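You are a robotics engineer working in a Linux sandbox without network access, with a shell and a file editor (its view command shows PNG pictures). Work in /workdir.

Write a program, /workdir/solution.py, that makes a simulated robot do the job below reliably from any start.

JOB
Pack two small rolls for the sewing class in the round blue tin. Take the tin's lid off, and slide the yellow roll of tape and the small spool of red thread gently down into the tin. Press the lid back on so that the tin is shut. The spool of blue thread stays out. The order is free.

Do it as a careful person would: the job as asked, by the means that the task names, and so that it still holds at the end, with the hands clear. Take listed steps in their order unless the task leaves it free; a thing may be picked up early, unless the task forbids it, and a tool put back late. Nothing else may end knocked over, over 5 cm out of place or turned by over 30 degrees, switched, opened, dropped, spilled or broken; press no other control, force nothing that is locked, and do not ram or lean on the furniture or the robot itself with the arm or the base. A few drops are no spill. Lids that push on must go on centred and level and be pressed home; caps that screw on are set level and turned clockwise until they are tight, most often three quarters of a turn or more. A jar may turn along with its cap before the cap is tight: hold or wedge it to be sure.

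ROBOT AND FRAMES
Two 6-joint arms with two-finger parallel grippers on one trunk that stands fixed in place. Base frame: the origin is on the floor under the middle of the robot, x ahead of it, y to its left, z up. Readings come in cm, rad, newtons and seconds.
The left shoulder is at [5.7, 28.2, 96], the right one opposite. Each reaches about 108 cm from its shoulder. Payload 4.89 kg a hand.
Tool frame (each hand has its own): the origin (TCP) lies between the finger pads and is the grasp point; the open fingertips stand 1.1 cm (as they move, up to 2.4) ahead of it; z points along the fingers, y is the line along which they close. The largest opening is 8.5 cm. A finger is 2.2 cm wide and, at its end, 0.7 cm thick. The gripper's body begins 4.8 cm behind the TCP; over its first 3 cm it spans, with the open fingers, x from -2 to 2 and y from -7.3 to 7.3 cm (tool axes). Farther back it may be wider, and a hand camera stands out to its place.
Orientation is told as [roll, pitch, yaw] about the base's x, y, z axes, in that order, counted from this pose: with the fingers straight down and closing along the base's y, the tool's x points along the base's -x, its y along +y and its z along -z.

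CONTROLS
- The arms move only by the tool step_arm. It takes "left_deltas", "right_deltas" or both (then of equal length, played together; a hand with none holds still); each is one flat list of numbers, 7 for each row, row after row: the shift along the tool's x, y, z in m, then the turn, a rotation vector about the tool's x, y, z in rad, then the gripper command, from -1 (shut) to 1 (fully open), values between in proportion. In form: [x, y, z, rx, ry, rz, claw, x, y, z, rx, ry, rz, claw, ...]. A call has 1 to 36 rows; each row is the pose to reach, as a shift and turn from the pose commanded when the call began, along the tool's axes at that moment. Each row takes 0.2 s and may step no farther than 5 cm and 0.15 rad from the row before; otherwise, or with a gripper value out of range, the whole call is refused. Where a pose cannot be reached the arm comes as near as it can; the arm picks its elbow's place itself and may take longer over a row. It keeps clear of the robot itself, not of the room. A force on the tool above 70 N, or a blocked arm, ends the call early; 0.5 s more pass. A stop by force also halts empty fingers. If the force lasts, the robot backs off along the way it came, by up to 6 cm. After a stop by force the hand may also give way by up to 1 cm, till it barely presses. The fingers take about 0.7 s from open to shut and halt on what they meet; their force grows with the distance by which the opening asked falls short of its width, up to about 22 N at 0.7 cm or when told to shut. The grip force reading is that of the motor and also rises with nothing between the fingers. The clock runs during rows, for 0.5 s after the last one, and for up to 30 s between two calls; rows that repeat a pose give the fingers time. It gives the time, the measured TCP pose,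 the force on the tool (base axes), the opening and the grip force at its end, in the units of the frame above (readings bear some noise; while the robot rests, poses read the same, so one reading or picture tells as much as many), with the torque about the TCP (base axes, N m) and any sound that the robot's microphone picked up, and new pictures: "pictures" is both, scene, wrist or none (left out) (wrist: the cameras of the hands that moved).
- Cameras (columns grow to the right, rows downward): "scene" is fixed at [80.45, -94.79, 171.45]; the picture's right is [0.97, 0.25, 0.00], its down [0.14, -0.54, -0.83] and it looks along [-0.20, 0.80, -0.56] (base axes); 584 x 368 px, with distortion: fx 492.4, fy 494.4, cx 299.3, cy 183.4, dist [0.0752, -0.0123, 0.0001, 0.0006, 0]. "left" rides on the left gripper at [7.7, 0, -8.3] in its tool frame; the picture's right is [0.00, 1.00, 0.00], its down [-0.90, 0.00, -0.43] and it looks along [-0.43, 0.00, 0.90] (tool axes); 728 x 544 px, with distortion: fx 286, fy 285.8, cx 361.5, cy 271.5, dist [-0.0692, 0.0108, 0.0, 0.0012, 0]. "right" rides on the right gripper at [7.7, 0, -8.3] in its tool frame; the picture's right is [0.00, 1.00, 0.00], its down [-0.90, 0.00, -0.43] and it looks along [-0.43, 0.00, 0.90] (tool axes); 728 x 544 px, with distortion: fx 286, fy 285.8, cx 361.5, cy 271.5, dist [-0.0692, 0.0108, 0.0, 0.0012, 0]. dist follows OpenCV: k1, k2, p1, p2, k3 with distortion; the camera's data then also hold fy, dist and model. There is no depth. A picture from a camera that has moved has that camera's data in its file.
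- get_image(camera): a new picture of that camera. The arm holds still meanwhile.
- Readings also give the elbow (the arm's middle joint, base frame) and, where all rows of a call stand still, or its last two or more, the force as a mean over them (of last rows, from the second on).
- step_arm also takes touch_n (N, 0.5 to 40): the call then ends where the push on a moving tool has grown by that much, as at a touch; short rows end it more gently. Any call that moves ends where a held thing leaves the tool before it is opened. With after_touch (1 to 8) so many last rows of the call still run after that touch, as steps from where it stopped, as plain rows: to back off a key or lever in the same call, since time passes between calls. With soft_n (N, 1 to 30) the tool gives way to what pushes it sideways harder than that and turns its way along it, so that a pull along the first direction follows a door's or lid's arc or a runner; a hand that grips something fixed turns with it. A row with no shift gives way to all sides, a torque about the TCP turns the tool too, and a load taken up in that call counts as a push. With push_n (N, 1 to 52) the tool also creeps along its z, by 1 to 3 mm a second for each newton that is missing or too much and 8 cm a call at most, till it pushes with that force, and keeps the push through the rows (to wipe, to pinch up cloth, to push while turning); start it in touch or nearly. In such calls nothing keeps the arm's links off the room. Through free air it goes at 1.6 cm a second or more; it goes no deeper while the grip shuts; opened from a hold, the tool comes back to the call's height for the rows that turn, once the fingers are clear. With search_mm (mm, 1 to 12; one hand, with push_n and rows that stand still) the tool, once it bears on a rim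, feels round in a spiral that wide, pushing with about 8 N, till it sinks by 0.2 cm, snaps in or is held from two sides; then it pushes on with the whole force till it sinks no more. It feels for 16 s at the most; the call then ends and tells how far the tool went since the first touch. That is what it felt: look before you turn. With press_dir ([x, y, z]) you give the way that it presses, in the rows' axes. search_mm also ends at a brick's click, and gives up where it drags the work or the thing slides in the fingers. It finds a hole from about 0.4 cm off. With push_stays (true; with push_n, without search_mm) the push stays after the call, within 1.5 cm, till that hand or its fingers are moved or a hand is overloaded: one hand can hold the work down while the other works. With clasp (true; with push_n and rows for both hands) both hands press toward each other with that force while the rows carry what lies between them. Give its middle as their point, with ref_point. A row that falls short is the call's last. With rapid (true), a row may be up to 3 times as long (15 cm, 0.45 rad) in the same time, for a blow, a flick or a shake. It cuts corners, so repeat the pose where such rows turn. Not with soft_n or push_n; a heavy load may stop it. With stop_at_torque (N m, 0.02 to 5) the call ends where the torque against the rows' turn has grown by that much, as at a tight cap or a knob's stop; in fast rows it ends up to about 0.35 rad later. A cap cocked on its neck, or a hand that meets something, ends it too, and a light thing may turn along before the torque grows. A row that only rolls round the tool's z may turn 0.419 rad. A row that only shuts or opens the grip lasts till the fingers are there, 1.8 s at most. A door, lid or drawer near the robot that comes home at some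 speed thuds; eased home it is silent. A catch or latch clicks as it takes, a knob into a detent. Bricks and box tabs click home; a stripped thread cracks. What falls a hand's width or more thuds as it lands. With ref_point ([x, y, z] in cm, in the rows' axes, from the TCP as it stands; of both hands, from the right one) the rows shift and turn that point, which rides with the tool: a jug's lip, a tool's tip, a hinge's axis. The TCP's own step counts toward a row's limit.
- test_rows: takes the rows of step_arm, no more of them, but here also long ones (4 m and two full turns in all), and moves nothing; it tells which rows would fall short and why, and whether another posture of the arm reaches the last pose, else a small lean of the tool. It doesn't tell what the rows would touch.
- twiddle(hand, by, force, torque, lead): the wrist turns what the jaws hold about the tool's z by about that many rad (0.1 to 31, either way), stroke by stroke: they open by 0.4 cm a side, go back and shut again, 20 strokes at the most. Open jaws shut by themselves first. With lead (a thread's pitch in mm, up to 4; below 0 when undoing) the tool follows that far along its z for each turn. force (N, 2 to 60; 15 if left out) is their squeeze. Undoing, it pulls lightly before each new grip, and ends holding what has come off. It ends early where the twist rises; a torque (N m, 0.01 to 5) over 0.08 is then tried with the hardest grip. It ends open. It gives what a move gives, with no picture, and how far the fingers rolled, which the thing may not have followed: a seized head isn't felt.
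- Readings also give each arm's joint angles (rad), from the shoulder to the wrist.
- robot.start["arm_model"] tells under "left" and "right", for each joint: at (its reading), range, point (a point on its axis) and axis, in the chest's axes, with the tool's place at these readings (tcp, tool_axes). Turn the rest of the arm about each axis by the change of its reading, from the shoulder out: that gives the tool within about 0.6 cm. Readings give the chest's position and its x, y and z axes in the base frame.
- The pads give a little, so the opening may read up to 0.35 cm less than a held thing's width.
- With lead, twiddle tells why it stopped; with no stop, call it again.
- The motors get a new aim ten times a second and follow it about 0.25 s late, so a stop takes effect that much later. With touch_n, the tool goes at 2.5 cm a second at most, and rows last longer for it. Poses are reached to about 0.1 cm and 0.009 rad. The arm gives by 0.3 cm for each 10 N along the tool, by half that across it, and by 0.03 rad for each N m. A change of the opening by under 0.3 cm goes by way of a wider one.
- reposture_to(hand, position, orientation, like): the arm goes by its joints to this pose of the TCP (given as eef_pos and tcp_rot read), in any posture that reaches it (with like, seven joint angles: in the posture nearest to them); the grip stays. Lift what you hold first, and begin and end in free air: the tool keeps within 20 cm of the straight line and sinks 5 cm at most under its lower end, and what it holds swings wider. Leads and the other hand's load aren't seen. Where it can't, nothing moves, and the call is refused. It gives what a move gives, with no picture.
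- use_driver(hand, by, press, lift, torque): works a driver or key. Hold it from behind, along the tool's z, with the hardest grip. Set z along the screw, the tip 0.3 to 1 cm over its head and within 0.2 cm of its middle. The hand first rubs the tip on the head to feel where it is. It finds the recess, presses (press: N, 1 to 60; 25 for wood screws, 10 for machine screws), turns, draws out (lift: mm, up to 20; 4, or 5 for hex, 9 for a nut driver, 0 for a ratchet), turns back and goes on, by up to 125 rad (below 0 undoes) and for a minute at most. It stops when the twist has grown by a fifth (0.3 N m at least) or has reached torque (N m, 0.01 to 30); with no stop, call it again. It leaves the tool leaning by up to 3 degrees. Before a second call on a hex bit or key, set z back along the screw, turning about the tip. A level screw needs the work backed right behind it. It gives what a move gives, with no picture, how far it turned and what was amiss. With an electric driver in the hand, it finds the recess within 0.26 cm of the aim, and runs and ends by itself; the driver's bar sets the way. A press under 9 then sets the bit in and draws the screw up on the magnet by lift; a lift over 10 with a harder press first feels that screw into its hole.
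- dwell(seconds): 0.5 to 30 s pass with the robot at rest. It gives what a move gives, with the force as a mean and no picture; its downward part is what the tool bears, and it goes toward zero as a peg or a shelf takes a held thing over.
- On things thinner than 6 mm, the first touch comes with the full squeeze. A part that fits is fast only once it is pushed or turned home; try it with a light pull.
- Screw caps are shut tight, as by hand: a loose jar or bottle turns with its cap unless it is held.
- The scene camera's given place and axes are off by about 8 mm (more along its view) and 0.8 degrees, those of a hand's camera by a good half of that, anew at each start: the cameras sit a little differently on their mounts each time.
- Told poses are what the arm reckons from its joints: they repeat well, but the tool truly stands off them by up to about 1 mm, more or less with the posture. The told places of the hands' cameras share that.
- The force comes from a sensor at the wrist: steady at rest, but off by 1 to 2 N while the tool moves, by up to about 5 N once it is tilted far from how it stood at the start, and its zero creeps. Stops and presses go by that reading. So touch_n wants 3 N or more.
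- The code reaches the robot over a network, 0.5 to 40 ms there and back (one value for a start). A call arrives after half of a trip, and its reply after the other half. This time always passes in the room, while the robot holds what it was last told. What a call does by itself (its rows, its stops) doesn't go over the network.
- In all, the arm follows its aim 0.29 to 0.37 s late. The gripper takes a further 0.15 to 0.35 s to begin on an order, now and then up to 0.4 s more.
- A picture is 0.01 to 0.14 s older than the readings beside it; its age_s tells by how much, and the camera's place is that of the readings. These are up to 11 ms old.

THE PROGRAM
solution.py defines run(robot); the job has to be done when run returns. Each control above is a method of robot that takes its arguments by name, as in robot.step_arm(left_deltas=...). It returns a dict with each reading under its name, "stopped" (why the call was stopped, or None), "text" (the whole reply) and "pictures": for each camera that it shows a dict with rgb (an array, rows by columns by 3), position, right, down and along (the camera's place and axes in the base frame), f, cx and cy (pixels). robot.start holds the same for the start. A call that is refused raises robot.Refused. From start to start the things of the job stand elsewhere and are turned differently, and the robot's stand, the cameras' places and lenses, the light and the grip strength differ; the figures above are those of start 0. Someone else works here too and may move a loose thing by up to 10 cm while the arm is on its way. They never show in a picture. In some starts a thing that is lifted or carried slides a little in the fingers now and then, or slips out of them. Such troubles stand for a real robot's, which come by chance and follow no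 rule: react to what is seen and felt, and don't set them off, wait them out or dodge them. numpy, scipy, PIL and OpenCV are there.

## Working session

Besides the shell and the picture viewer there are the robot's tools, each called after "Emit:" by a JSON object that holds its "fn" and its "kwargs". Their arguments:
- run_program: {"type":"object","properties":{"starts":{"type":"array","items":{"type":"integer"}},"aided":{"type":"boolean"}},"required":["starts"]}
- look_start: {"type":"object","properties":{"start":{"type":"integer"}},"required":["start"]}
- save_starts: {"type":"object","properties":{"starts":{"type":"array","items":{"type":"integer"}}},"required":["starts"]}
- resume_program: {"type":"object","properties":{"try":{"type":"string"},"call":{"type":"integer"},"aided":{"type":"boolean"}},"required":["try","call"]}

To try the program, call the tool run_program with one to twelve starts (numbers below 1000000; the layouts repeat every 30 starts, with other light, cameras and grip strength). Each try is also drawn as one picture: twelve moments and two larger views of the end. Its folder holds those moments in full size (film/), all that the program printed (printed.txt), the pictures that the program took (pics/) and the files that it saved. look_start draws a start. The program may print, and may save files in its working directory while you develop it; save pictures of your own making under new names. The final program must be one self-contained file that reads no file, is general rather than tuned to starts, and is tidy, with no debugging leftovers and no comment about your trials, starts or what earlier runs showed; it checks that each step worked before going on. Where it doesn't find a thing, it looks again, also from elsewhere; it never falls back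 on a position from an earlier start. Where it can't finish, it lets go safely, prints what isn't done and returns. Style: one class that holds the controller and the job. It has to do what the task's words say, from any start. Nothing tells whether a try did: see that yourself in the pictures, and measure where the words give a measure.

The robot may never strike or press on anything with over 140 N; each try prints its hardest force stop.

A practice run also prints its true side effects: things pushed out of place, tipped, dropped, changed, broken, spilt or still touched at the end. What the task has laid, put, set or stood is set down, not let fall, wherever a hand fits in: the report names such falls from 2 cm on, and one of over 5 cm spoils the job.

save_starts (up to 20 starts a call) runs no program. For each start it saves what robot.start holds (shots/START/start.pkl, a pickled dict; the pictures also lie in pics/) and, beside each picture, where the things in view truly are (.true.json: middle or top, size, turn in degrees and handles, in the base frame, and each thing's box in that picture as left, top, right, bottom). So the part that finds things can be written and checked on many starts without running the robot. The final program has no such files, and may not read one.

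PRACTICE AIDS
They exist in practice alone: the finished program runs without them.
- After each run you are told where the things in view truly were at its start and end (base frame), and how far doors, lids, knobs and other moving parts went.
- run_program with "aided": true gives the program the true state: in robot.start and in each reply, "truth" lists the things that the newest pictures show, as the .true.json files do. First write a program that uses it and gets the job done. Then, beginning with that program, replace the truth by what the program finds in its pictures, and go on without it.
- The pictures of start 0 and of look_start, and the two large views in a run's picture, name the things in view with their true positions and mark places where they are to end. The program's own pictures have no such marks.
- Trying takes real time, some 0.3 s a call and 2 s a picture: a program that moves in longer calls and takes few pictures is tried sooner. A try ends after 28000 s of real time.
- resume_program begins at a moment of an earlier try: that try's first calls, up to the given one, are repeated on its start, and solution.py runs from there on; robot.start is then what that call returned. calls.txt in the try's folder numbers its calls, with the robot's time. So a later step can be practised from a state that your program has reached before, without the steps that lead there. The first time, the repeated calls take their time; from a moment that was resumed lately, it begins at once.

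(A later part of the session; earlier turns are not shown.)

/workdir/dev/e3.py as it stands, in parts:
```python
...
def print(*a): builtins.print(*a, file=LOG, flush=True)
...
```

Emit:
{"fn": "run_program", "kwargs": {"starts": [1,2,4,7,8,9,10,13,14,15], "aided": true}}

```text
start 1: the program ran to its end; ended at 127 s after 84 calls; force stops 0; side effects: none; picture: runs/005_start1/film.png
truly, at the start (base frame, cm): clip tin middle [78.0, 5.0, 94.2], turned -90.0 degrees; masking tape middle [77.9, -26.4, 91.2], turned 132.0 degrees; red thread spool middle [81.5, 29.1, 92.3], turned 43.0 degrees
truly, at the end (base frame, cm): clip tin middle [78.0, 5.0, 94.2], turned -90.0 degrees; masking tape middle [79.7, 6.6, 91.6], turned 86.0 degrees; red thread spool middle [79.7, 6.6, 92.7], turned 57.0 degrees; blue thread spool middle [75.0, 35.0, 92.3], turned -90.0 degrees; lid middle [78.0, 5.0, 98.8], turned -90.0 degrees
truly, parts that move: plush rabbit leg turns from 0 (shut) to 50 (open) degrees: 0.3 at the start, 0.3 to 0.3 on the way, 0.3 at the end; plush rabbit arm turns from 0 (shut) to 50 (open) degrees: 0.5 at the start, 0.5 to 0.5 on the way, 0.5 at the end; plush rabbit ear turns from 0 (shut) to 70 (open) degrees: 0.8 at the start, 0.8 to 0.8 on the way, 0.8 at the end; plush rabbit leg turns from 0 (shut) to 50 (open) degrees: 0.3 at the start, 0.3 to 0.3 on the way, 0.3 at the end; plush rabbit leg turns from 0 (shut) to 50 (open) degrees: -0.6 at the start, -0.6 to -0.6 on the way, -0.6 at the end

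start 2: the program ran to its end; ended at 123 s after 84 calls; force stops 0; side effects: none; picture: runs/005_start2/film.png
truly, at the start (base frame, cm): clip tin middle [73.0, 0.0, 94.2], turned -90.0 degrees; masking tape middle [77.9, -23.7, 91.2], turned -134.0 degrees; red thread spool middle [72.0, 41.1, 92.3], turned -70.0 degrees; blue thread spool middle [70.0, 30.0, 92.3], turned -90.0 degrees
truly, at the end (base frame, cm): clip tin middle [73.0, 0.0, 94.2], turned -90.0 degrees; masking tape middle [74.7, 1.5, 91.6], turned 180.0 degrees; red thread spool middle [74.7, 1.5, 92.7], turned -99.0 degrees; blue thread spool middle [70.0, 30.0, 92.3], turned -90.0 degrees; lid middle [73.0, 0.0, 98.8], turned -91.0 degrees
truly, parts that move: plush rabbit leg turns from 0 (shut) to 50 (open) degrees: 0.3 at the start, 0.3 to 0.3 on the way, 0.3 at the end; plush rabbit head turns from 0 (shut) to 30 (open) degrees: -0.3 at the start, -0.3 to -0.3 on the way, -0.3 at the end; plush rabbit arm turns from 0 (shut) to 50 (open) degrees: 0.5 at the start, 0.5 to 0.5 on the way, 0.5 at the end; plush rabbit ear turns from 0 (shut) to 70 (open) degrees: 0.8 at the start, 0.8 to 0.8 on the way, 0.8 at the end; plush rabbit leg turns from 0 (shut) to 50 (open) degrees: 0.3 at the start, 0.3 to 0.3 on the way, 0.3 at the end; plush rabbit leg turns from 0 (shut) to 50 (open) degrees: -0.6 at the start, -0.6 to -0.6 on the way, -0.6 at the end

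start 4: the program crashed; ended at 117 s after 80 calls; force stops 0; side effects: none; picture: runs/005_start4/film.png
truly, at the start (base frame, cm): clip tin middle [78.0, 5.0, 94.2], turned -90.0 degrees; masking tape middle [84.9, -27.0, 91.2], turned -93.0 degrees; red thread spool middle [70.4, 18.0, 92.3], turned -20.0 degrees; lid middle [78.0, 5.0, 98.8], turned -90.0 degrees
truly, at the end (base frame, cm): clip tin middle [78.0, 5.0, 94.2], turned -90.0 degrees; masking tape middle [79.7, 6.6, 91.6], turned -139.0 degrees; clip tin top [78.0, 5.0, 90.4], turned -90.0 degrees; red thread spool middle [79.6, 6.6, 92.7], turned 11.0 degrees; lid middle [76.8, -37.8, 91.7], turned -87.0 degrees; blue thread spool middle [75.0, 35.0, 92.3], turned -90.0 degrees; yellow floral bunny ear middle [97.8, -12.3, 91.1], its own corners [[95.0, -6.2, 91.1], [95.2, -21.9, 91.0], [101.1, -21.7, 91.0], [100.2, -6.0, 91.1]], 100% lying open; plush rabbit leg middle [106.6, -38.1, 106.6], turned to 0.3 degrees (shut 0.0, open 50.0); plush rabbit arm middle [110.3, -42.1, 109.6], turned to 0.5 degrees (shut 0.0, open 50.0); plush rabbit leg middle [116.3, -29.2, 106.5], turned to -0.6 degrees (shut 0.0, open 50.0); plush rabbit middle [117.0, -44.6, 109.8], turned -90.0 degrees
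truly, parts that move: plush rabbit leg turns from 0 (shut) to 50 (open) degrees: 0.3 at the start, 0.3 to 0.3 on the way, 0.3 at the end; plush rabbit leg turns from 0 (shut) to 50 (open) degrees: 0.3 at the start, 0.3 to 0.3 on the way, 0.3 at the end; plush rabbit leg turns from 0 (shut) to 50 (open) degrees: -0.6 at the start, -0.6 to -0.6 on the way, -0.6 at the end; plush rabbit arm turns from 0 (shut) to 50 (open) degrees: 0.5 at the start, 0.5 to 0.5 on the way, 0.5 at the end
Traceback (most recent call last):
  File "solution.py", line 115, in run
    b.go(h, [*tin, 100], R, step=.15, touch_n=12, tag='press')
    ~~~~^^^^^^^^^^^^^^^^^^^^^^^^^^^^^^^^^^^^^^^^^^^^^^^^^^^^^^
  File "solution.py", line 27, in go
    s.o = s.r.step_arm(**{h + '_deltas': [float(v) for r in rows for v in r]}, **kw)
          ~~~~~~~~~~~~^^^^^^^^^^^^^^^^^^^^^^^^^^^^^^^^^^^^^^^^^^^^^^^^^^^^^^^^^^^^^^
Refused: deltas must be a list of 7 to 252 entries

start 7: the program ran to its end; ended at 124 s after 84 calls; force stops 0; side effects: none; picture: runs/005_start7/film.png
truly, at the start (base frame, cm): clip tin middle [78.0, 5.0, 94.2], turned -90.0 degrees; masking tape middle [82.4, -42.3, 91.2], turned -77.0 degrees; red thread spool middle [86.1, 19.6, 92.3], turned 86.0 degrees; lid middle [78.0, 5.0, 98.8], turned -90.0 degrees
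truly, at the end (base frame, cm): clip tin middle [78.0, 5.0, 94.2], turned -90.0 degrees; masking tape middle [79.7, 6.6, 91.6], turned -123.0 degrees; red thread spool middle [79.8, 6.6, 92.7], turned 177.0 degrees; blue thread spool middle [75.0, 35.0, 92.3], turned -90.0 degrees; lid middle [78.0, 5.0, 98.8], turned -90.0 degrees
truly, parts that move: plush rabbit leg turns from 0 (shut) to 50 (open) degrees: 0.3 at the start, 0.3 to 0.3 on the way, 0.3 at the end; plush rabbit leg turns from 0 (shut) to 50 (open) degrees: -0.6 at the start, -0.6 to -0.6 on the way, -0.6 at the end; plush rabbit arm turns from 0 (shut) to 50 (open) degrees: 0.5 at the start, 0.5 to 0.5 on the way, 0.5 at the end; plush rabbit arm turns from 0 (shut) to 50 (open) degrees: 0.5 at the start, 0.5 to 0.5 on the way, 0.5 at the end; plush rabbit ear turns from 0 (shut) to 70 (open) degrees: 0.8 at the start, 0.8 to 0.8 on the way, 0.8 at the end; plush rabbit head turns from 0 (shut) to 30 (open) degrees: -0.3 at the start, -0.3 to -0.3 on the way, -0.3 at the end; plush rabbit arm turns from 0 (shut) to 50 (open) degrees: -0.4 at the start, -0.4 to -0.4 on the way, -0.4 at the end; plush rabbit ear turns from 0 (shut) to 70 (open) degrees: -0.8 at the start, -0.8 to -0.8 on the way, -0.8 at the end

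start 8: the program ran to its end; ended at 140 s after 95 calls; force stops 0; side effects: none; picture: runs/005_start8/film.png
truly, at the start (base frame, cm): clip tin middle [78.0, 0.0, 94.2], turned -90.0 degrees; masking tape middle [82.1, -32.3, 91.2], turned -47.0 degrees; red thread spool middle [79.9, 25.2, 92.3], turned -141.0 degrees
truly, at the end (base frame, cm): clip tin middle [78.0, 0.0, 94.2], turned -90.0 degrees; masking tape middle [79.7, 1.6, 91.6], turned -99.0 degrees; red thread spool middle [79.7, 1.5, 92.7], turned -125.0 degrees; blue thread spool middle [75.0, 30.0, 92.3], turned -90.0 degrees; lid middle [78.0, 0.0, 98.8], turned -90.0 degrees
truly, parts that move: plush rabbit leg turns from 0 (shut) to 50 (open) degrees: 0.3 at the start, 0.3 to 0.3 on the way, 0.3 at the end; plush rabbit arm turns from 0 (shut) to 50 (open) degrees: 0.5 at the start, 0.5 to 0.5 on the way, 0.5 at the end; plush rabbit leg turns from 0 (shut) to 50 (open) degrees: 0.3 at the start, 0.3 to 0.3 on the way, 0.3 at the end; plush rabbit leg turns from 0 (shut) to 50 (open) degrees: -0.6 at the start, -0.6 to -0.6 on the way, -0.6 at the end

start 9: the program crashed; ended at 108 s after 80 calls; force stops 0; side effects: none; picture: runs/005_start9/film.png
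truly, at the start (base frame, cm): clip tin middle [78.0, 0.0, 94.2], turned -90.0 degrees; masking tape middle [77.2, -45.1, 91.2], turned -145.0 degrees; red thread spool middle [76.8, 41.3, 92.3], turned -141.0 degrees
truly, at the end (base frame, cm): clip tin middle [78.0, 0.0, 94.2], turned -90.0 degrees; masking tape middle [79.6, 1.6, 91.6], turned 169.0 degrees; clip tin top [78.0, 0.0, 90.4], turned -90.0 degrees; red thread spool middle [79.6, 1.7, 92.7], turned -170.0 degrees; lid middle [76.4, -23.0, 91.7], turned -88.0 degrees; yellow floral bunny ear middle [97.8, -17.3, 91.1], its own corners [[95.0, -11.2, 91.1], [95.2, -26.9, 91.0], [101.1, -26.7, 91.0], [100.2, -11.0, 91.1]], 100% lying open; blue thread spool middle [75.0, 30.0, 92.3], turned -90.0 degrees; plush rabbit leg middle [106.6, -43.1, 106.6], turned to 0.3 degrees (shut 0.0, open 50.0); wooden turning stick middle [95.5, 8.0, 90.6], turned -86.0 degrees; plush rabbit leg middle [116.3, -34.2, 106.5], turned to -0.6 degrees (shut 0.0, open 50.0); plush rabbit arm middle [110.3, -47.1, 109.6], turned to 0.5 degrees (shut 0.0, open 50.0)
truly, parts that move: plush rabbit leg turns from 0 (shut) to 50 (open) degrees: 0.3 at the start, 0.3 to 0.3 on the way, 0.3 at the end; plush rabbit leg turns from 0 (shut) to 50 (open) degrees: -0.6 at the start, -0.6 to -0.6 on the way, -0.6 at the end; plush rabbit arm turns from 0 (shut) to 50 (open) degrees: 0.5 at the start, 0.5 to 0.5 on the way, 0.5 at the end; plush rabbit ear turns from 0 (shut) to 70 (open) degrees: 0.8 at the start, 0.8 to 0.8 on the way, 0.8 at the end; plush rabbit head turns from 0 (shut) to 30 (open) degrees: -0.3 at the start, -0.3 to -0.3 on the way, -0.3 at the end
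Traceback (most recent call last):
  File "solution.py", line 115, in run
    b.go(h, [*tin, 100], R, step=.15, touch_n=12, tag='press')
    ~~~~^^^^^^^^^^^^^^^^^^^^^^^^^^^^^^^^^^^^^^^^^^^^^^^^^^^^^^
  File "solution.py", line 27, in go
    s.o = s.r.step_arm(**{h + '_deltas': [float(v) for r in rows for v in r]}, **kw)
          ~~~~~~~~~~~~^^^^^^^^^^^^^^^^^^^^^^^^^^^^^^^^^^^^^^^^^^^^^^^^^^^^^^^^^^^^^^
Refused: deltas must be a list of 7 to 252 entries

start 10: the program ran to its end; ended at 133 s after 93 calls; force stops 0; side effects: none; picture: runs/005_start10/film.png
truly, at the start (base frame, cm): clip tin middle [78.0, 5.0, 94.2], turned -90.0 degrees; masking tape middle [70.3, -25.7, 91.2], turned 180.0 degrees; red thread spool middle [69.5, 23.0, 92.3], turned -1.0 degrees; blue thread spool middle [75.0, 35.0, 92.3], turned -90.0 degrees; lid middle [78.0, 5.0, 98.8], turned -90.0 degrees
truly, at the end (base frame, cm): clip tin middle [77.9, 5.0, 94.2], turned -90.0 degrees; masking tape middle [79.7, 6.5, 91.6], turned 153.0 degrees; red thread spool middle [79.8, 6.5, 92.7], turned -37.0 degrees; blue thread spool middle [75.0, 35.0, 92.3], turned -90.0 degrees; lid middle [77.9, 5.0, 98.8], turned -89.0 degrees
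truly, parts that move: plush rabbit leg turns from 0 (shut) to 50 (open) degrees: 0.3 at the start, -0.6 to 0.3 on the way, -0.6 at the end

start 13: the program crashed; ended at 127 s after 91 calls; force stops 0; side effects: none; picture: runs/005_start13/film.png
truly, at the start (base frame, cm): clip tin middle [73.0, 0.0, 94.2], turned -90.0 degrees; masking tape middle [67.6, -42.7, 91.2], turned 70.0 degrees; red thread spool middle [77.6, 29.3, 92.3], turned 136.0 degrees; blue thread spool middle [70.0, 30.0, 92.3], turned -90.0 degrees; lid middle [73.0, 0.0, 98.8], turned -90.0 degrees
truly, at the end (base frame, cm): clip tin middle [73.0, 0.0, 94.2], turned -90.0 degrees; masking tape middle [74.7, 1.6, 91.6], turned 9.0 degrees; clip tin top [73.0, 0.0, 90.4], turned -90.0 degrees; red thread spool middle [74.7, 1.6, 92.7], turned 113.0 degrees; lid middle [71.0, -28.7, 91.7], turned -90.0 degrees; yellow floral bunny ear middle [92.8, -17.2, 91.1], its own corners [[90.0, -11.2, 91.1], [90.2, -26.8, 91.0], [96.1, -26.6, 91.0], [95.2, -11.0, 91.1]], 100% lying open; blue thread spool middle [70.0, 30.0, 92.3], turned -90.0 degrees; wooden turning stick middle [90.5, 8.0, 90.6], turned -86.0 degrees; plush rabbit leg middle [101.6, -43.1, 106.6], turned to 0.3 degrees (shut 0.0, open 50.0); plush rabbit leg middle [111.3, -34.2, 106.5], turned to -0.6 degrees (shut 0.0, open 50.0)
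truly, parts that move: plush rabbit leg turns from 0 (shut) to 50 (open) degrees: 0.3 at the start, 0.3 to 0.3 on the way, 0.3 at the end; plush rabbit arm turns from 0 (shut) to 50 (open) degrees: 0.5 at the start, 0.5 to 0.5 on the way, 0.5 at the end; plush rabbit leg turns from 0 (shut) to 50 (open) degrees: 0.3 at the start, 0.3 to 0.3 on the way, 0.3 at the end; plush rabbit leg turns from 0 (shut) to 50 (open) degrees: -0.6 at the start, -0.6 to -0.6 on the way, -0.6 at the end
Traceback (most recent call last):
  File "solution.py", line 115, in run
    b.go(h, [*tin, 100], R, step=.15, touch_n=12, tag='press')
    ~~~~^^^^^^^^^^^^^^^^^^^^^^^^^^^^^^^^^^^^^^^^^^^^^^^^^^^^^^
  File "solution.py", line 27, in go
    s.o = s.r.step_arm(**{h + '_deltas': [float(v) for r in rows for v in r]}, **kw)
          ~~~~~~~~~~~~^^^^^^^^^^^^^^^^^^^^^^^^^^^^^^^^^^^^^^^^^^^^^^^^^^^^^^^^^^^^^^
Refused: deltas must be a list of 7 to 252 entries

start 14: the program ran to its end; ended at 129 s after 84 calls; force stops 0; side effects: none; picture: runs/005_start14/film.png
truly, at the start (base frame, cm): clip tin middle [78.0, 5.0, 94.2], turned -90.0 degrees; masking tape middle [71.0, -26.8, 91.2], turned -43.0 degrees; red thread spool middle [67.6, 32.0, 92.3], turned 170.0 degrees
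truly, at the end (base frame, cm): clip tin middle [78.0, 5.1, 94.2], turned -90.0 degrees; masking tape middle [79.7, 6.7, 91.6], turned -89.0 degrees; clip tin top [78.0, 5.1, 90.4], turned -90.0 degrees; red thread spool middle [79.7, 6.7, 92.7], turned 118.0 degrees; blue thread spool middle [75.0, 35.0, 92.3], turned -90.0 degrees; lid middle [76.3, -49.2, 91.7], turned -88.0 degrees

start 15: the program ran to its end; ended at 136 s after 93 calls; force stops 0; side effects: none; picture: runs/005_start15/film.png
truly, at the start (base frame, cm): clip tin middle [78.0, 5.0, 94.2], turned -90.0 degrees; masking tape middle [80.3, -26.3, 91.2], turned 83.0 degrees; red thread spool middle [65.7, 40.1, 92.3], turned -110.0 degrees; blue thread spool middle [75.0, 35.0, 92.3], turned -90.0 degrees; lid middle [78.0, 5.0, 98.8], turned -90.0 degrees
truly, at the end (base frame, cm): clip tin middle [78.0, 5.0, 94.2], turned -90.0 degrees; masking tape middle [79.7, 6.6, 91.6], turned 29.0 degrees; red thread spool middle [79.8, 6.5, 92.7], turned -138.0 degrees; blue thread spool middle [75.0, 35.0, 92.3], turned -90.0 degrees; lid middle [78.0, 5.0, 98.8], turned -90.0 degrees
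truly, parts that move: plush rabbit leg turns from 0 (shut) to 50 (open) degrees: 0.3 at the start, 0.3 to 0.3 on the way, 0.3 at the end
```

```bash
cd /workdir; cat > dev/ev.py <<'E'
import sys,re
for f in sys.argv[1:]:
    print('==',f.split('/')[1]); L=open(f).read().split('\n'); prev={}
    for i,l in enumerate(L):
        if not l.startswith(' '):
            head=l
            if ('stopped' in l and 'as much' not in l) or 'short' in l or 'thud' in l: print('  !',l[:170])
            continue
        m=re.match(r'\s+(.*?) \[(.*?)\] (\d+) rel \[(.*)\]',l); n=m[1]; rel=[float(x) for x in m[4].split()]
        tag=head.split(' [')[0]
        if n in prev and not tag.startswith(('shut','open')):
            d=max(abs(a-b) for a,b in zip(rel,prev[n][0]))
            if d>.35 or abs(int(m[3])-prev[n][1])>2: print('  ',tag,re.search(r'w \S+',head)[0],n,prev[n][2],'->',m[2],'tilt',m[3],'rel',rel)
        prev[n]=(rel,int(m[3]),m[2])
E
python3 dev/ev.py runs/005*/log.txt
```

```text
== 005_start1Traceback (most recent call last):
  File "/workdir/dev/ev.py", line 9, in <module>
    m=re.match(r'\s+(.*?) \[(.*?)\] (\d+) rel \[(.*)\]',l); n=m[1]; rel=[float(x) for x in m[4].split()]
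                                                              ~^^^
TypeError: 'NoneType' object is not subscriptable
```

```bash
cd /workdir; sed -i "s/if not l.startswith(' '):/if not l.startswith('    '):/" dev/ev.py; python3 dev/ev.py runs/005*/log.txt | cut -c1-170
```

```text
== 005_start1
   carry r 62.2 w 1.72 masking tape 77.9, -26.6, 104.0 -> 79.6, 6.6, 103.8 tilt 0 rel [3.3, 3.2, -1.6]
   lift l 87.8 w 2.79 red thread spool 81.5, 29.1, 92.3 -> 81.5, 29.1, 103.9 tilt 1 rel [-0.0, -0.0, -2.1]
   press r 121.5 w 2.08 red thread spool 79.6, 6.6, 92.7 -> 79.7, 6.6, 92.7 tilt 0 rel [2.1, 1.8, -8.9]
== 005_start10
   lift r 37.8 w 2.08 lid 78.0, 5.0, 98.8 -> 78.0, 5.0, 101.7 tilt 1 rel [0.4, 0.2, -2.8]
   over tape r 51.7 w 5.0 masking tape 70.3, -25.7, 91.2 -> 73.6, -26.6, 91.3 tilt 0 rel [3.3, 3.8, -7.7]
   over tape r 52.8 w 5.0 masking tape 73.6, -26.6, 91.3 -> 79.0, -28.1, 91.2 tilt 0 rel [4.1, 3.6, -5.9]
   tape r 53.8 w 5.55 masking tape 79.0, -28.1, 91.2 -> 79.0, -29.5, 91.2 tilt 0 rel [4.0, 2.3, -2.0]
  ! shut r 55.7 [74.93, -31.74, 92.96] F 1.7 w 2.95 12.9 stopped in row 1 (right hand): the held thing left the tool; the commanded pose is now the measured one  []
   carry r 68.1 w 1.8 masking tape 78.3, -27.7, 103.9 -> 79.5, 6.6, 104.0 tilt 0 rel [3.3, 3.2, -1.5]
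   lift l 93.4 w 2.8 red thread spool 69.5, 23.0, 92.3 -> 69.6, 23.0, 103.9 tilt 0 rel [0.1, 0.0, -2.0]
   carry r 121.1 w 2.08 lid 76.4, -48.5, 101.7 -> 77.8, 4.8, 101.5 tilt 4 rel [0.3, 0.1, -3.0]
   press r 126.2 w 2.08 clip tin 78.0, 5.0, 94.2 -> 77.9, 5.0, 94.2 tilt 0 rel [0.3, 0.2, -7.5]
   press r 126.2 w 2.08 lid 77.8, 4.8, 101.5 -> 77.9, 5.0, 98.8 tilt 0 rel [0.3, 0.2, -2.9]
   press r 126.2 w 2.08 masking tape 79.7, 6.6, 91.6 -> 79.7, 6.5, 91.6 tilt 0 rel [2.1, 1.7, -10.1]
   press r 126.2 w 2.08 red thread spool 79.8, 6.6, 92.7 -> 79.8, 6.5, 92.7 tilt 0 rel [2.2, 1.7, -9.0]
== 005_start13
   lift r 37.3 w 2.07 lid 73.0, 0.0, 98.8 -> 73.1, 0.0, 101.7 tilt 0 rel [0.5, 0.2, -2.8]
   carry r 42.4 w 2.07 lid 73.1, 0.0, 101.7 -> 71.7, -65.6, 101.5 tilt 5 rel [0.5, 0.1, -3.1]
   set r 45.5 w 2.07 lid 71.4, -65.5, 92.4 -> 71.4, -65.5, 91.7 tilt 0 rel [0.4, 0.2, -3.0]
  ! carry r 59.9 [70.33, -15.15, 105.71] F -0.1 w 0.0 18.2 stopped in row 13 (right hand): the held thing left the tool; the commanded pose is now the measured one thud [
   carry r 59.9 w 0.0 masking tape 67.6, -42.8, 104.0 -> 71.1, -22.5, 91.2 tilt 0 rel [0.8, -7.4, -14.5]
   carry r 70.7 w 1.9 masking tape 71.1, -22.6, 104.0 -> 74.7, 1.7, 104.0 tilt 1 rel [3.3, 3.2, -1.5]
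   lift l 97.5 w 2.75 red thread spool 77.6, 29.3, 92.3 -> 77.5, 29.3, 104.1 tilt 1 rel [-0.1, -0.0, -1.9]
  ! carry r 127.2 [71.94, -15.77, 104.49] F 0.5 w 0.0 24.3 stopped in row 19 (right hand): the held thing left the tool; the commanded pose is now the measured one  []
   carry r 127.2 w 0.0 lid 71.4, -65.5, 101.7 -> 71.0, -28.7, 91.7 tilt 0 rel [-0.9, -12.9, -12.8]
== 005_start14
   carry r 61.5 w 1.73 masking tape 71.0, -26.9, 103.9 -> 79.6, 6.8, 104.1 tilt 1 rel [3.2, 3.2, -1.6]
  ! lift r 111.7 [76.01, -49.66, 104.42] F -0.7 w 0.0 32.6 stopped in row 4 (right hand): the held thing left the tool; the commanded pose is now the measured one  []
   lift r 111.7 w 0.0 lid 76.4, -49.5, 91.7 -> 76.3, -49.2, 91.7 tilt 0 rel [0.3, 0.5, -12.7]
== 005_start15
   lift r 38.2 w 2.09 lid 78.0, 5.0, 98.8 -> 78.0, 5.0, 101.6 tilt 0 rel [0.4, 0.2, -2.9]
  ! lift r 59.9 [80.33, -31.01, 105.49] F -0.8 w 0.08 1.1  thud []
   lift r 59.9 w 0.08 masking tape 80.3, -26.4, 91.3 -> 80.2, -26.5, 91.3 tilt 1 rel [-0.1, 4.5, -14.2]
   over tape r 61.6 w 5.04 masking tape 80.2, -26.5, 91.3 -> 80.2, -26.5, 91.2 tilt 0 rel [0.0, 4.7, -16.8]
   carry r 71.9 w 1.64 masking tape 80.2, -26.6, 104.0 -> 79.6, 6.5, 103.7 tilt 0 rel [3.3, 3.2, -2.0]
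   lift l 96.2 w 2.8 red thread spool 65.7, 40.1, 92.3 -> 65.7, 40.1, 103.9 tilt 0 rel [0.0, -0.1, -2.1]
== 005_start2
   lift r 38.4 w 2.07 lid 73.0, 0.0, 98.8 -> 73.1, 0.0, 101.8 tilt 1 rel [0.5, 0.2, -2.8]
   carry r 59.3 w 1.65 masking tape 77.9, -23.8, 103.9 -> 74.6, 1.6, 104.3 tilt 0 rel [3.3, 3.2, -1.4]
   lift l 84.4 w 2.8 red thread spool 72.0, 41.1, 92.3 -> 72.0, 41.1, 104.0 tilt 0 rel [0.0, -0.0, -2.0]
   lift r 108.4 w 2.07 lid 71.4, -46.5, 91.7 -> 71.5, -46.4, 101.7 tilt 1 rel [0.5, 0.3, -2.8]
== 005_start4
   lift r 40.7 w 2.07 lid 78.0, 5.0, 98.8 -> 78.1, 5.0, 101.6 tilt 0 rel [0.4, 0.2, -2.8]
   lower r 46.5 w 2.07 lid 76.1, -49.8, 101.5 -> 76.5, -49.9, 92.4 tilt 3 rel [0.4, 0.1, -3.1]
   set r 48.5 w 2.07 lid 76.5, -49.9, 92.4 -> 76.3, -49.8, 91.7 tilt 0 rel [0.3, 0.2, -3.0]
   carry r 63.8 w 1.92 masking tape 84.8, -27.1, 104.0 -> 79.7, 6.7, 104.2 tilt 0 rel [3.3, 3.2, -1.4]
   lift l 91.1 w 2.77 red thread spool 70.4, 18.0, 92.3 -> 70.4, 18.0, 104.0 tilt 0 rel [-0.0, 0.0, -2.0]
  ! carry r 116.9 [76.6, -27.33, 104.36] F -0.6 w 0.0 27.3 stopped in row 10 (right hand): the held thing left the tool; the commanded pose is now the measured one thud [
   carry r 116.9 w 0.0 lid 76.3, -49.9, 101.7 -> 76.8, -37.8, 91.7 tilt 0 rel [0.2, -10.5, -12.7]
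== 005_start7
   lift r 38.8 w 2.08 lid 78.0, 5.0, 98.8 -> 78.1, 5.0, 101.6 tilt 0 rel [0.5, 0.2, -2.9]
   carry r 61.9 w 1.72 masking tape 82.3, -42.4, 104.0 -> 79.6, 6.6, 104.0 tilt 0 rel [3.3, 3.2, -1.5]
== 005_start8
  ! carry r 63.3 [78.65, -15.2, 105.43] F -0.7 w 0.0 22.6 stopped in row 10 (right hand): the held thing left the tool; the commanded pose is now the measured one thud []
   carry r 63.3 w 0.0 masking tape 82.0, -32.5, 104.1 -> 81.4, -22.5, 91.2 tilt 0 rel [2.8, -7.3, -14.2]
   carry r 74.3 w 1.88 masking tape 81.5, -22.7, 104.0 -> 79.6, 1.7, 104.1 tilt 0 rel [3.3, 3.3, -1.5]
   lift l 99.8 w 2.76 red thread spool 79.9, 25.2, 92.3 -> 80.0, 25.1, 104.1 tilt 1 rel [0.0, -0.0, -2.0]
   press r 134.2 w 2.08 red thread spool 79.8, 1.5, 92.7 -> 79.7, 1.5, 92.7 tilt 0 rel [2.1, 1.7, -8.8]
== 005_start9
   carry r 59.3 w 1.91 masking tape 77.2, -45.2, 104.1 -> 80.0, 1.6, 104.3 tilt 1 rel [3.4, 3.2, -1.4]
   lift l 83.1 w 2.75 red thread spool 76.8, 41.3, 92.3 -> 76.8, 41.3, 103.9 tilt 1 rel [-0.0, 0.0, -2.0]
   lift r 107.4 w 0.0 lid 76.4, -22.8, 91.7 -> 76.4, -23.0, 91.7 tilt 0 rel [0.5, 0.1, -12.9]
  ! carry r 108.2 [75.86, -22.94, 104.53] F -1.0 w 0.0 25.5 stopped in row 2 (right hand): the held thing left the tool; the commanded pose is now the measured one  []
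```

```bash
cd /workdir; grep -c pop runs/00[45]*/log.txt | tr '\n' ' ' | sed 's/runs\///g; s/\/log.txt//g'; echo; grep -h "^press" runs/005*/log.txt | sed 's/stopped.*now l//'; cat > dev/col.py <<'E'
import pickle,glob,json,numpy as np,cv2
def proj(p,X):
    R=np.array([p['right'],p['down'],p['along']]); K=np.array([[p['f'],0,p['cx']],[0,p['fy'],p['cy']],[0,0,1]])
    return cv2.projectPoints((np.array(X,float)-p['position'])@R.T,np.zeros(3),np.zeros(3),K,p['dist'])[0].reshape(-1,2)
def bal(rgb):
    im=cv2.GaussianBlur(rgb.astype(np.float32),(0,0),.8); px=im[::3,::3].reshape(-1,3); lo=px.min(1)
    a,b=np.percentile(lo,[85,97]); w=np.median(px[(lo>=a)&(lo<=b)],0); return im/w,w
S={}
for i in range(20):
    s=pickle.load(open(f'shots/{i}/start.pkl','rb'))
    T={t['name']:np.array(t['centre']) for t in json.load(open(f'shots/{i}/pics/000_scene.true.json'))['things']}
    tin=T['clip tin']
    for c,p in s['pictures'].items():
        im,w=bal(p['rgb']); hsv=cv2.cvtColor(im,cv2.COLOR_RGB2HSV)
        S.setdefault('white',[]).append(w)
        def side(c,r):
            d=p['position']-c; d[2]=0; return c+d/np.linalg.norm(d)*r
        for n,X in dict(red=side(T['red thread spool'],1.3),tin=side(tin-[0,0,3],9.8),lid=tin+[5,0,4.6],tape=side(T['masking tape']+[0,0,1.3],4.9),tapeside=side(T['masking tape'],5.6),pink=tin+[20,-18,-2.5],mat=tin+[25,3,-4],blue=side(tin+[-3,30,-2],1.3)).items():
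            u,v=proj(p,[X])[0].round().astype(int)
            if 0<=u<im.shape[1] and 0<=v<im.shape[0] and hsv[v,u,1]>.25: S.setdefault(n,[]).append(hsv[v,u]+[360*(n in('red','pink') and hsv[v,u,0]<100),0,0])
np.set_printoptions(precision=2,suppress=True)
for n,v in S.items(): print(n,len(v),*np.percentile(v,[3,15,50,85,97],axis=0).T)
E
python3 dev/col.py; python3 -c "
import pickle,cv2,numpy as np
a=pickle.load(open('runs/003_start0/side.pkl','rb'))['pic']['rgb'][380:500,230:500,::-1]
b=pickle.load(open('runs/003_start0/open1.pkl','rb'))['pic']['rgb'][0:120,450:720,::-1]
c=pickle.load(open('runs/005_start1/spoolheld1.pkl','rb'))['pic']['rgb'][280:400,230:500,::-1]
d=pickle.load(open('runs/005_start1/tape1.pkl','rb'))['pic']['rgb'][80:200,0:270,::-1]
cv2.imwrite('pics/a.png',cv2.resize(np.vstack([np.hstack([a,b]),np.hstack([c,d])]),None,fx=2.5,fy=2.5,interpolation=cv2.INTER_CUBIC))"
```

```text
004_start10:1 004_start11:1 004_start12:1 004_start3:1 004_start4:1 004_start5:1 004_start6:1 004_start7:1 005_start1:1 005_start10:1 005_start13:1 005_start14:1 005_start15:1 005_start2:1 005_start4:1 005_start7:1 005_start8:1 005_start9:1 
press r 121.5 [77.61, 4.76, 101.64] F -0.8 w 2.08 34.8 stopped in row 25 (right hand): the force on the tool changed by as much as was asked; the commanded pose now  snap []
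press r 126.2 [77.6, 4.8, 101.73] F -0.6 w 2.08 25.8 stopped in row 22 (right hand): the force on the tool changed by as much as was asked; the commanded pose now  snap []
press r 122.8 [77.61, 4.89, 100.02] F 0.0 w 0.0 33.3   []
press r 130.5 [77.53, 4.8, 101.63] F -1.9 w 2.09 37.5 stopped in row 25 (right hand): the force on the tool changed by as much as was asked; the commanded pose now  snap []
press r 117.6 [72.48, -0.23, 101.61] F -1.7 w 2.07 38.0 stopped in row 24 (right hand): the force on the tool changed by as much as was asked; the commanded pose now  snap []
press r 119.0 [77.59, 4.83, 101.6] F -1.2 w 2.08 38.3 stopped in row 24 (right hand): the force on the tool changed by as much as was asked; the commanded pose now  snap []
press r 134.2 [77.56, -0.24, 101.55] F -1.2 w 2.08 28.6 stopped in row 25 (right hand): the force on the tool changed by as much as was asked; the commanded pose now  snap []
white 60 [188.93 202.11 220.32 242.32 254.3 ] [186.16 198.56 221.67 241.15 249.99] [167.04 190.18 218.01 231.59 250.91]
lid 45 [222.44 223.53 224.81 227.09 228.55] [0.29 0.44 0.5  0.54 0.56] [0.74 0.76 0.78 0.85 0.96]
tape 51 [44.66 46.08 48.21 49.3  55.14] [0.37 0.56 0.69 0.76 0.77] [0.63 0.82 1.   1.03 1.07]
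tapeside 50 [43.61 45.59 47.16 48.5  49.76] [0.29 0.61 0.75 0.78 0.79] [0.57 0.66 0.79 0.99 1.06]
pink 39 [340.03 343.14 343.91 345.   345.74] [0.34 0.42 0.43 0.45 0.46] [0.96 0.98 1.   1.04 1.08]
mat 52 [170.16 171.17 173.03 175.3  175.95] [0.41 0.43 0.47 0.49 0.5 ] [0.6  0.64 0.69 0.72 0.82]
red 46 [358.35 359.05 360.13 362.49 364.42] [0.35 0.45 0.63 0.64 0.65] [0.44 0.56 0.64 0.76 0.84]
tin 44 [221.28 221.83 222.84 223.92 225.59] [0.32 0.41 0.54 0.59 0.61] [0.39 0.46 0.57 0.72 0.78]
blue 45 [215.55 216.67 217.39 218.4  219.87] [0.34 0.47 0.51 0.53 0.54] [0.48 0.55 0.62 0.75 0.8 ]
```

View /workdir/pics/a.png

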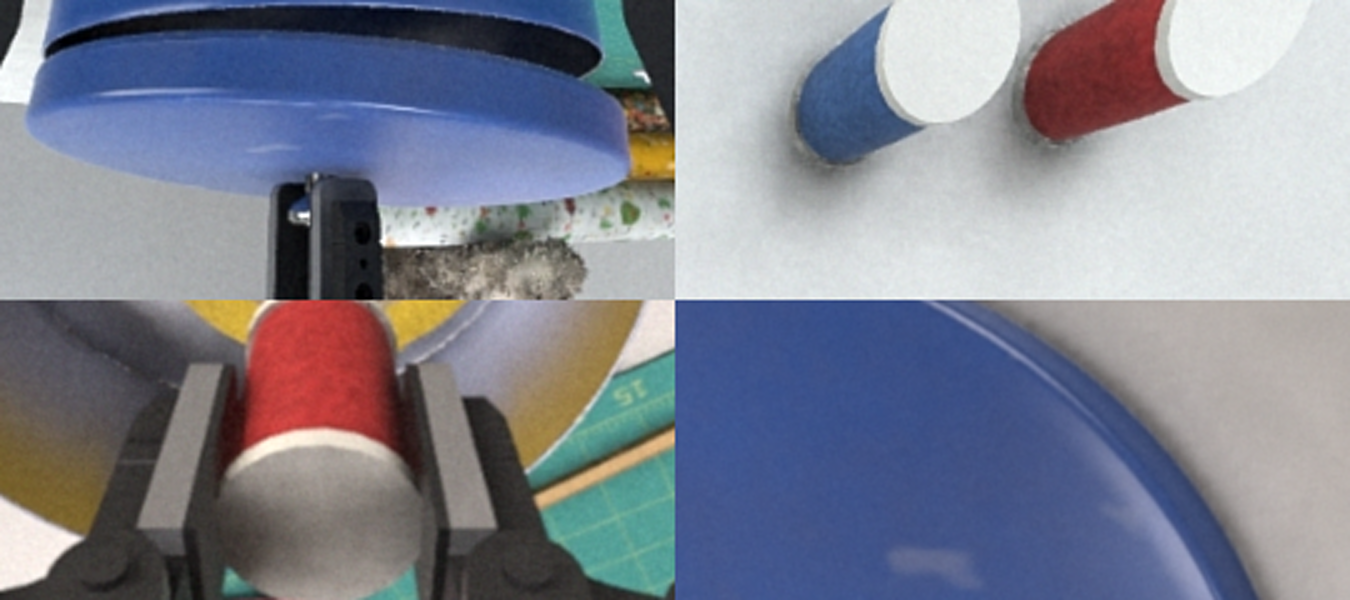

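```bash
cd /workdir; cat > dev/vis.py <<'E'
import pickle,glob,json,numpy as np,cv2
from scipy.optimize import least_squares
from scipy.ndimage import gaussian_filter1d, map_coordinates
from scipy.spatial.transform import Rotation as Rot
np.set_printoptions(precision=2,suppress=True,linewidth=170)
UP=np.array([0,0,1.])
COL=dict(blue=(224,20,.2,.15),yellow=(48,11,.45,.3),red=(2,12,.35,.15))
def unit(v): return v/(np.linalg.norm(v,axis=-1,keepdims=True)+1e-12)
def view(p):
    im=p['rgb'].astype(np.float32); sm=cv2.GaussianBlur(im,(0,0),.8); px=sm[::3,::3].reshape(-1,3); lo=px.min(1)
    a,b=np.percentile(lo,[85,97]); w=np.median(px[(lo>=a)&(lo<=b)],0); sm/=w
    return dict(img=sm,hsv=cv2.cvtColor(sm,cv2.COLOR_RGB2HSV),o=np.array(p['position']),R=np.array([p['right'],p['down'],p['along']]),K=np.array([[p['f'],0,p['cx']],[0,p['fy'],p['cy']],[0,0,1]]),dist=np.array(p['dist']))
def rays(v,px):
    n=cv2.undistortPointsIter(np.array(px,float).reshape(-1,1,2),v['K'],v['dist'],None,None,(3,30,1e-6)).reshape(-1,2)
    return np.c_[n,np.ones(len(n))]
def pose(v,m): return v['o']+m[:3]@v['R'], Rot.from_rotvec(m[3:]).as_matrix()@v['R']
def planes(v,p,n,reach=3):
    t=np.c_[-n[:,1],n[:,0]]; s=np.arange(-reach-1,reach+1.01,.25)
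    g=p[:,None,None]+s[None,:,None,None]*n[:,None,None]+np.array([-1.5,0,1.5])[None,None,:,None]*t[:,None,None]
    pr=np.stack([map_coordinates(v['img'][...,k],[g[...,1],g[...,0]],order=1,mode='nearest').mean(2) for k in range(3)],-1)
    e=np.linalg.norm(gaussian_filter1d(pr,2,axis=1,order=1,mode='nearest'),axis=2)[:,4:-4]
    q=p+s[4:-4][e.argmax(1)][:,None]*n
    return unit(np.cross(rays(v,q+t),rays(v,q-t))),q
def blobs(v,col,smooth=True,amin=15):
    h,dh,s,val=COL[col]; H,S,V=cv2.split(v['hsv'])
    m=((np.abs((H-h+180)%360-180)<dh)&(S>s)&(V>val)&(S*V>.1)).astype(np.uint8)
    m=cv2.morphologyEx(m,cv2.MORPH_OPEN,np.ones((3,3),np.uint8))
    out=[]
    for c in cv2.findContours(m,cv2.RETR_EXTERNAL,cv2.CHAIN_APPROX_NONE)[0]:
        A=cv2.contourArea(cv2.convexHull(c))
        if A<amin: continue
        c=gaussian_filter1d(c[:,0].astype(float),2 if smooth else .7,axis=0,mode='wrap')
        a=np.arange(72)*np.pi/36; n=np.c_[np.cos(a),np.sin(a)]; p=c[(c@n.T).argmax(0)]
        ok=(p>2).all(1)&(p<np.array(m.shape[::-1])-3).all(1)
        if smooth:
            d=np.minimum(np.linalg.norm(p-np.roll(p,2,0),axis=1),np.linalg.norm(p-np.roll(p,-2,0),axis=1))
            ok&=d>.04*np.sqrt(A/np.pi)
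        if ok.sum()<10: continue
        M,q=planes(v,p[ok]+.5*n[ok],n[ok],2.5 if smooth else 1)
        out.append(dict(m=M,q=q,area=A,ray=rays(v,p.mean(0))[0],view=v))
    return sorted(out,key=lambda b:-b['area'])
def gaps(b,mount,c,a,r,h,side=False):
    o,R=pose(b['view'],mount); m=b['m']@R; al=m@a; mp=m-np.outer(al,a); k=np.linalg.norm(mp,axis=1)
    if side:
        e=o-c; e=e-(e@a)*a; d=np.linalg.norm(e)
        phi=np.arccos(np.clip(unit(mp)@e/d,-1,1)); k=k*np.cos(np.maximum(0,phi-np.arccos(min(1,r/d))))
    return m@(c-o)+r*k+h/2*np.abs(al)
def load(f):
    d=pickle.load(open(f,'rb')); return view(d['pic']),d['truth'],d['state']
E
cat > dev/t1.py <<'E'
from vis import *
import sys
RL,HL=float(sys.argv[1]),1.6
mounts={}
for run in sorted(glob.glob('runs/005*')+['runs/004_start%d'%i for i in (3,5,6,11,12)]):
  for h in ('left','right'):
    B=[]
    for k in range(4):
        v,T,_=load(f'{run}/cal_{h}{k}.pkl'); B.append(blobs(v,'blue')[0])
    if h=='right': B.append(blobs(load(f'{run}/held0.pkl')[0],'blue')[0])
    c0=np.array([*T['clip tin']['centre'][:2],97.9])
    f=lambda x:np.concatenate([gaps(b,x[:6],c0+x[6:],UP,RL,HL)/.05 for b in B]+[x[:3]/.3,x[3:6]/.006]+([x[8:]/.01] if h=='left' else []))
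    s=least_squares(f,np.zeros(9),loss='soft_l1',x_scale=[1,1,1,.02,.02,.02,1,1,1]); s=least_squares(f,s.x,loss='cauchy',x_scale=[1,1,1,.02,.02,.02,1,1,1])
    x=s.x; mounts[run,h]=x[:6]
    print(run[5:],h[0],x[:3],np.degrees(x[3:6]),'err',x[6:],[len(b['m']) for b in B],np.array([np.median(np.abs(gaps(b,x[:6],c0+x[6:],UP,RL,HL))) for b in B]))
pickle.dump(mounts,open('dev/mounts.pkl','wb'))
E
PYTHONPATH=dev python3 dev/t1.py 10.1
```

```text
Traceback (most recent call last):
  File "/workdir/dev/t1.py", line 1, in <module>
    from vis import *
  File "/workdir/dev/vis.py", line 1, in <module>
    import pickle,glob,json,numpy as np,cv2
ModuleNotFoundError: No module named 'cv2'
```

```bash
cd /workdir; python3 dev/t1.py 10.1
```

```text
004_start11 l [-0.   -0.03 -0.63] [-0.38 -0.06 -0.33] err [ 0.06  0.01 -0.  ] [72, 70, 72, 60] [0.01 0.02 0.01 0.02]
004_start11 r [-0.42 -0.05  0.32] [-0.02 -0.33  0.6 ] err [ 0.1   0.15 -0.48] [70, 70, 72, 62, 59] [0.01 0.03 0.01 0.01 0.02]
004_start12 l [0.44 0.64 0.25] [-0.15  0.06  0.49] err [0.07 0.   0.  ] [70, 66, 72, 60] [0.01 0.02 0.01 0.01]
004_start12 r [-0.52 -0.08 -0.09] [ 0.15 -0.68  0.67] err [-0.05  0.13 -0.46] [72, 70, 72, 58, 61] [0.02 0.03 0.01 0.02 0.01]
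004_start3 l [ 0.31  0.61 -0.66] [-0.2   0.06 -0.29] err [ 0.11 -0.05 -0.  ] [70, 68, 72, 64] [0.01 0.02 0.01 0.02]
004_start3 r [0.26 0.39 0.47] [ 0.07 -0.49  1.39] err [ 0.07 -0.02 -0.66] [72, 68, 70, 64, 58] [0.03 0.02 0.01 0.02 0.03]
004_start5 l [-0.1   0.16 -0.79] [-0.23  0.11  0.07] err [ 0.11 -0.07 -0.  ] [66, 64, 70, 60] [0.01 0.02 0.01 0.02]
004_start5 r [-0.18  0.07 -0.25] [ 0.53 -0.03  0.07] err [-0.05  0.01 -0.55] [68, 68, 70, 62, 59] [0.02 0.03 0.01 0.01 0.01]
004_start6 l [ 0.18  0.43 -0.42] [-0.49 -0.05  0.3 ] err [-0.01  0.01 -0.  ] [68, 68, 72, 66] [0.03 0.01 0.01 0.03]
004_start6 r [-0.11 -0.2   0.3 ] [ 0.02 -0.55  0.14] err [ 0.01  0.   -0.61] [72, 68, 72, 62, 58] [0.02 0.02 0.01 0.02 0.02]
005_start1 l [0.08 0.19 1.04] [-0.02 -0.2  -0.1 ] err [-0.    0.06  0.  ] [70, 66, 70, 60] [0.03 0.03 0.01 0.04]
005_start1 r [-0.47  0.22 -0.13] [ 0.51  0.02 -0.2 ] err [ 0.1  -0.02 -0.47] [70, 68, 72, 64, 57] [0.04 0.03 0.01 0.03 0.01]
005_start10 l [ 0.1   0.4  -0.04] [ 0.42 -0.36 -0.11] err [ 0.08  0.03 -0.  ] [72, 66, 72, 56] [0.01 0.02 0.01 0.02]
005_start10 r [ 0.04 -0.07  0.07] [0.01 0.08 0.1 ] err [-0.09 -0.03 -0.48] [72, 70, 72, 62, 58] [0.05 0.03 0.01 0.03 0.01]
005_start13 l [-0.02  0.35 -1.18] [ 0.3  -0.05 -0.06] err [ 0.08 -0.03 -0.  ] [72, 70, 70, 64] [0.01 0.01 0.01 0.02]
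005_start13 r [-0.29  0.12 -0.31] [ 0.07 -0.26  0.12] err [ 0.    0.02 -0.58] [70, 68, 70, 64, 59] [0.02 0.02 0.01 0.02 0.02]
005_start14 l [-0.07  0.13 -0.36] [-0.12 -0.05  0.15] err [ 0.09  0.04 -0.  ] [72, 70, 70, 62] [0.01 0.02 0.01 0.01]
005_start14 r [0.37 0.22 0.46] [ 0.04 -0.53  0.83] err [ 0.05  0.03 -0.56] [72, 68, 70, 64, 60] [0.03 0.03 0.01 0.02 0.02]
005_start15 l [0.15 0.61 0.66] [ 0.23 -0.58 -0.1 ] err [ 0.05 -0.05  0.  ] [72, 66, 72, 60] [0.01 0.02 0.01 0.02]
005_start15 r [ 0.16  0.1  -0.57] [ 0.28 -0.27  1.3 ] err [ 0.11  0.1  -0.55] [72, 70, 72, 64, 58] [0.03 0.03 0.01 0.02 0.02]
005_start2 l [-0.63 -0.19  0.27] [ 0.57 -0.17 -0.13] err [-0.02  0.07  0.  ] [72, 68, 72, 60] [0.01 0.02 0.01 0.02]
005_start2 r [-0.25  0.09 -0.47] [-0.44 -0.04  0.31] err [ 0.04 -0.02 -0.45] [70, 68, 70, 64, 59] [0.02 0.02 0.01 0.01 0.02]
005_start4 l [-0.25 -0.22 -0.42] [0.15 0.07 1.15] err [ 0.08  0.04 -0.  ] [72, 70, 70, 58] [0.01 0.02 0.02 0.03]
005_start4 r [-0.38  0.1   0.22] [-0.27 -0.3  -0.34] err [ 0.08  0.14 -0.45] [72, 70, 72, 64, 59] [0.02 0.02 0.02 0.03 0.01]
005_start7 l [ 0.08  0.16 -1.11] [ 0.48 -0.31 -0.07] err [-0.01 -0.1  -0.  ] [72, 68, 72, 62] [0.01 0.02 0.01 0.02]
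005_start7 r [-0.23  0.02 -0.95] [0.48 0.14 0.75] err [ 0.04  0.15 -0.47] [72, 70, 70, 62, 57] [0.02 0.03 0.01 0.02 0.02]
005_start8 l [-0.17 -0.18 -0.81] [-0.03 -0.1  -0.03] err [ 0.06 -0.   -0.  ] [70, 70, 72, 60] [0.01 0.02 0.01 0.01]
005_start8 r [-0.11 -0.09 -0.56] [ 0.38 -0.16  0.45] err [-0.01 -0.05 -0.71] [72, 68, 70, 62, 56] [0.02 0.02 0.01 0.02 0.01]
005_start9 l [-0.33  0.45  0.46] [-0.13 -0.2  -0.65] err [-0.03 -0.11 -0.  ] [72, 70, 70, 62] [0.02 0.04 0.01 0.03]
005_start9 r [0.18 0.12 0.98] [-0.58 -0.1   0.37] err [ 0.06  0.11 -0.51] [72, 70, 72, 64, 57] [0.04 0.03 0.01 0.03 0.01]
```

```bash
cd /workdir; cat > dev/t2.py <<'E'
from vis import *
out=[]
for run in sorted(glob.glob('runs/005*')+['runs/004_start%d'%i for i in (3,5,6,11,12)]):
  for h in ('left','right'):
    B=[]
    for k in range(4):
        v,T,_=load(f'{run}/cal_{h}{k}.pkl'); B.append(blobs(v,'blue')[0])
    if h=='right': B.append(blobs(load(f'{run}/held0.pkl')[0],'blue')[0])
    c0=np.array([*T['clip tin']['centre'][:2],97.9])
    f=lambda x:np.concatenate([gaps(b,x[:6],c0+x[6:9],UP,10.1+x[9],1.6)/.05 for b in B]+[x[:3]/.4,x[3:6]/.007])
    s=least_squares(f,np.zeros(10),loss='soft_l1',x_scale=[1,1,1,.02,.02,.02,1,1,1,1])
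    x=s.x.copy(); x[3:6]=np.degrees(x[3:6]); out.append(x)
out=np.array(out)
for k in (0,1): print(out[k::2].mean(0),out[k::2].std(0))
E
python3 dev/t2.py
```

```text
[-0.02  0.16  0.21 -0.06 -0.11  0.06 -0.01  0.02 -0.15 -0.17] [0.25 0.4  0.45 0.32 0.18 0.35 0.05 0.05 0.69 0.04]
[-0.11  0.34 -0.19 -0.12 -0.21  0.39 -0.02  0.01 -0.02 -0.17] [0.27 0.16 0.47 0.31 0.23 0.39 0.06 0.07 0.11 0.03]
```

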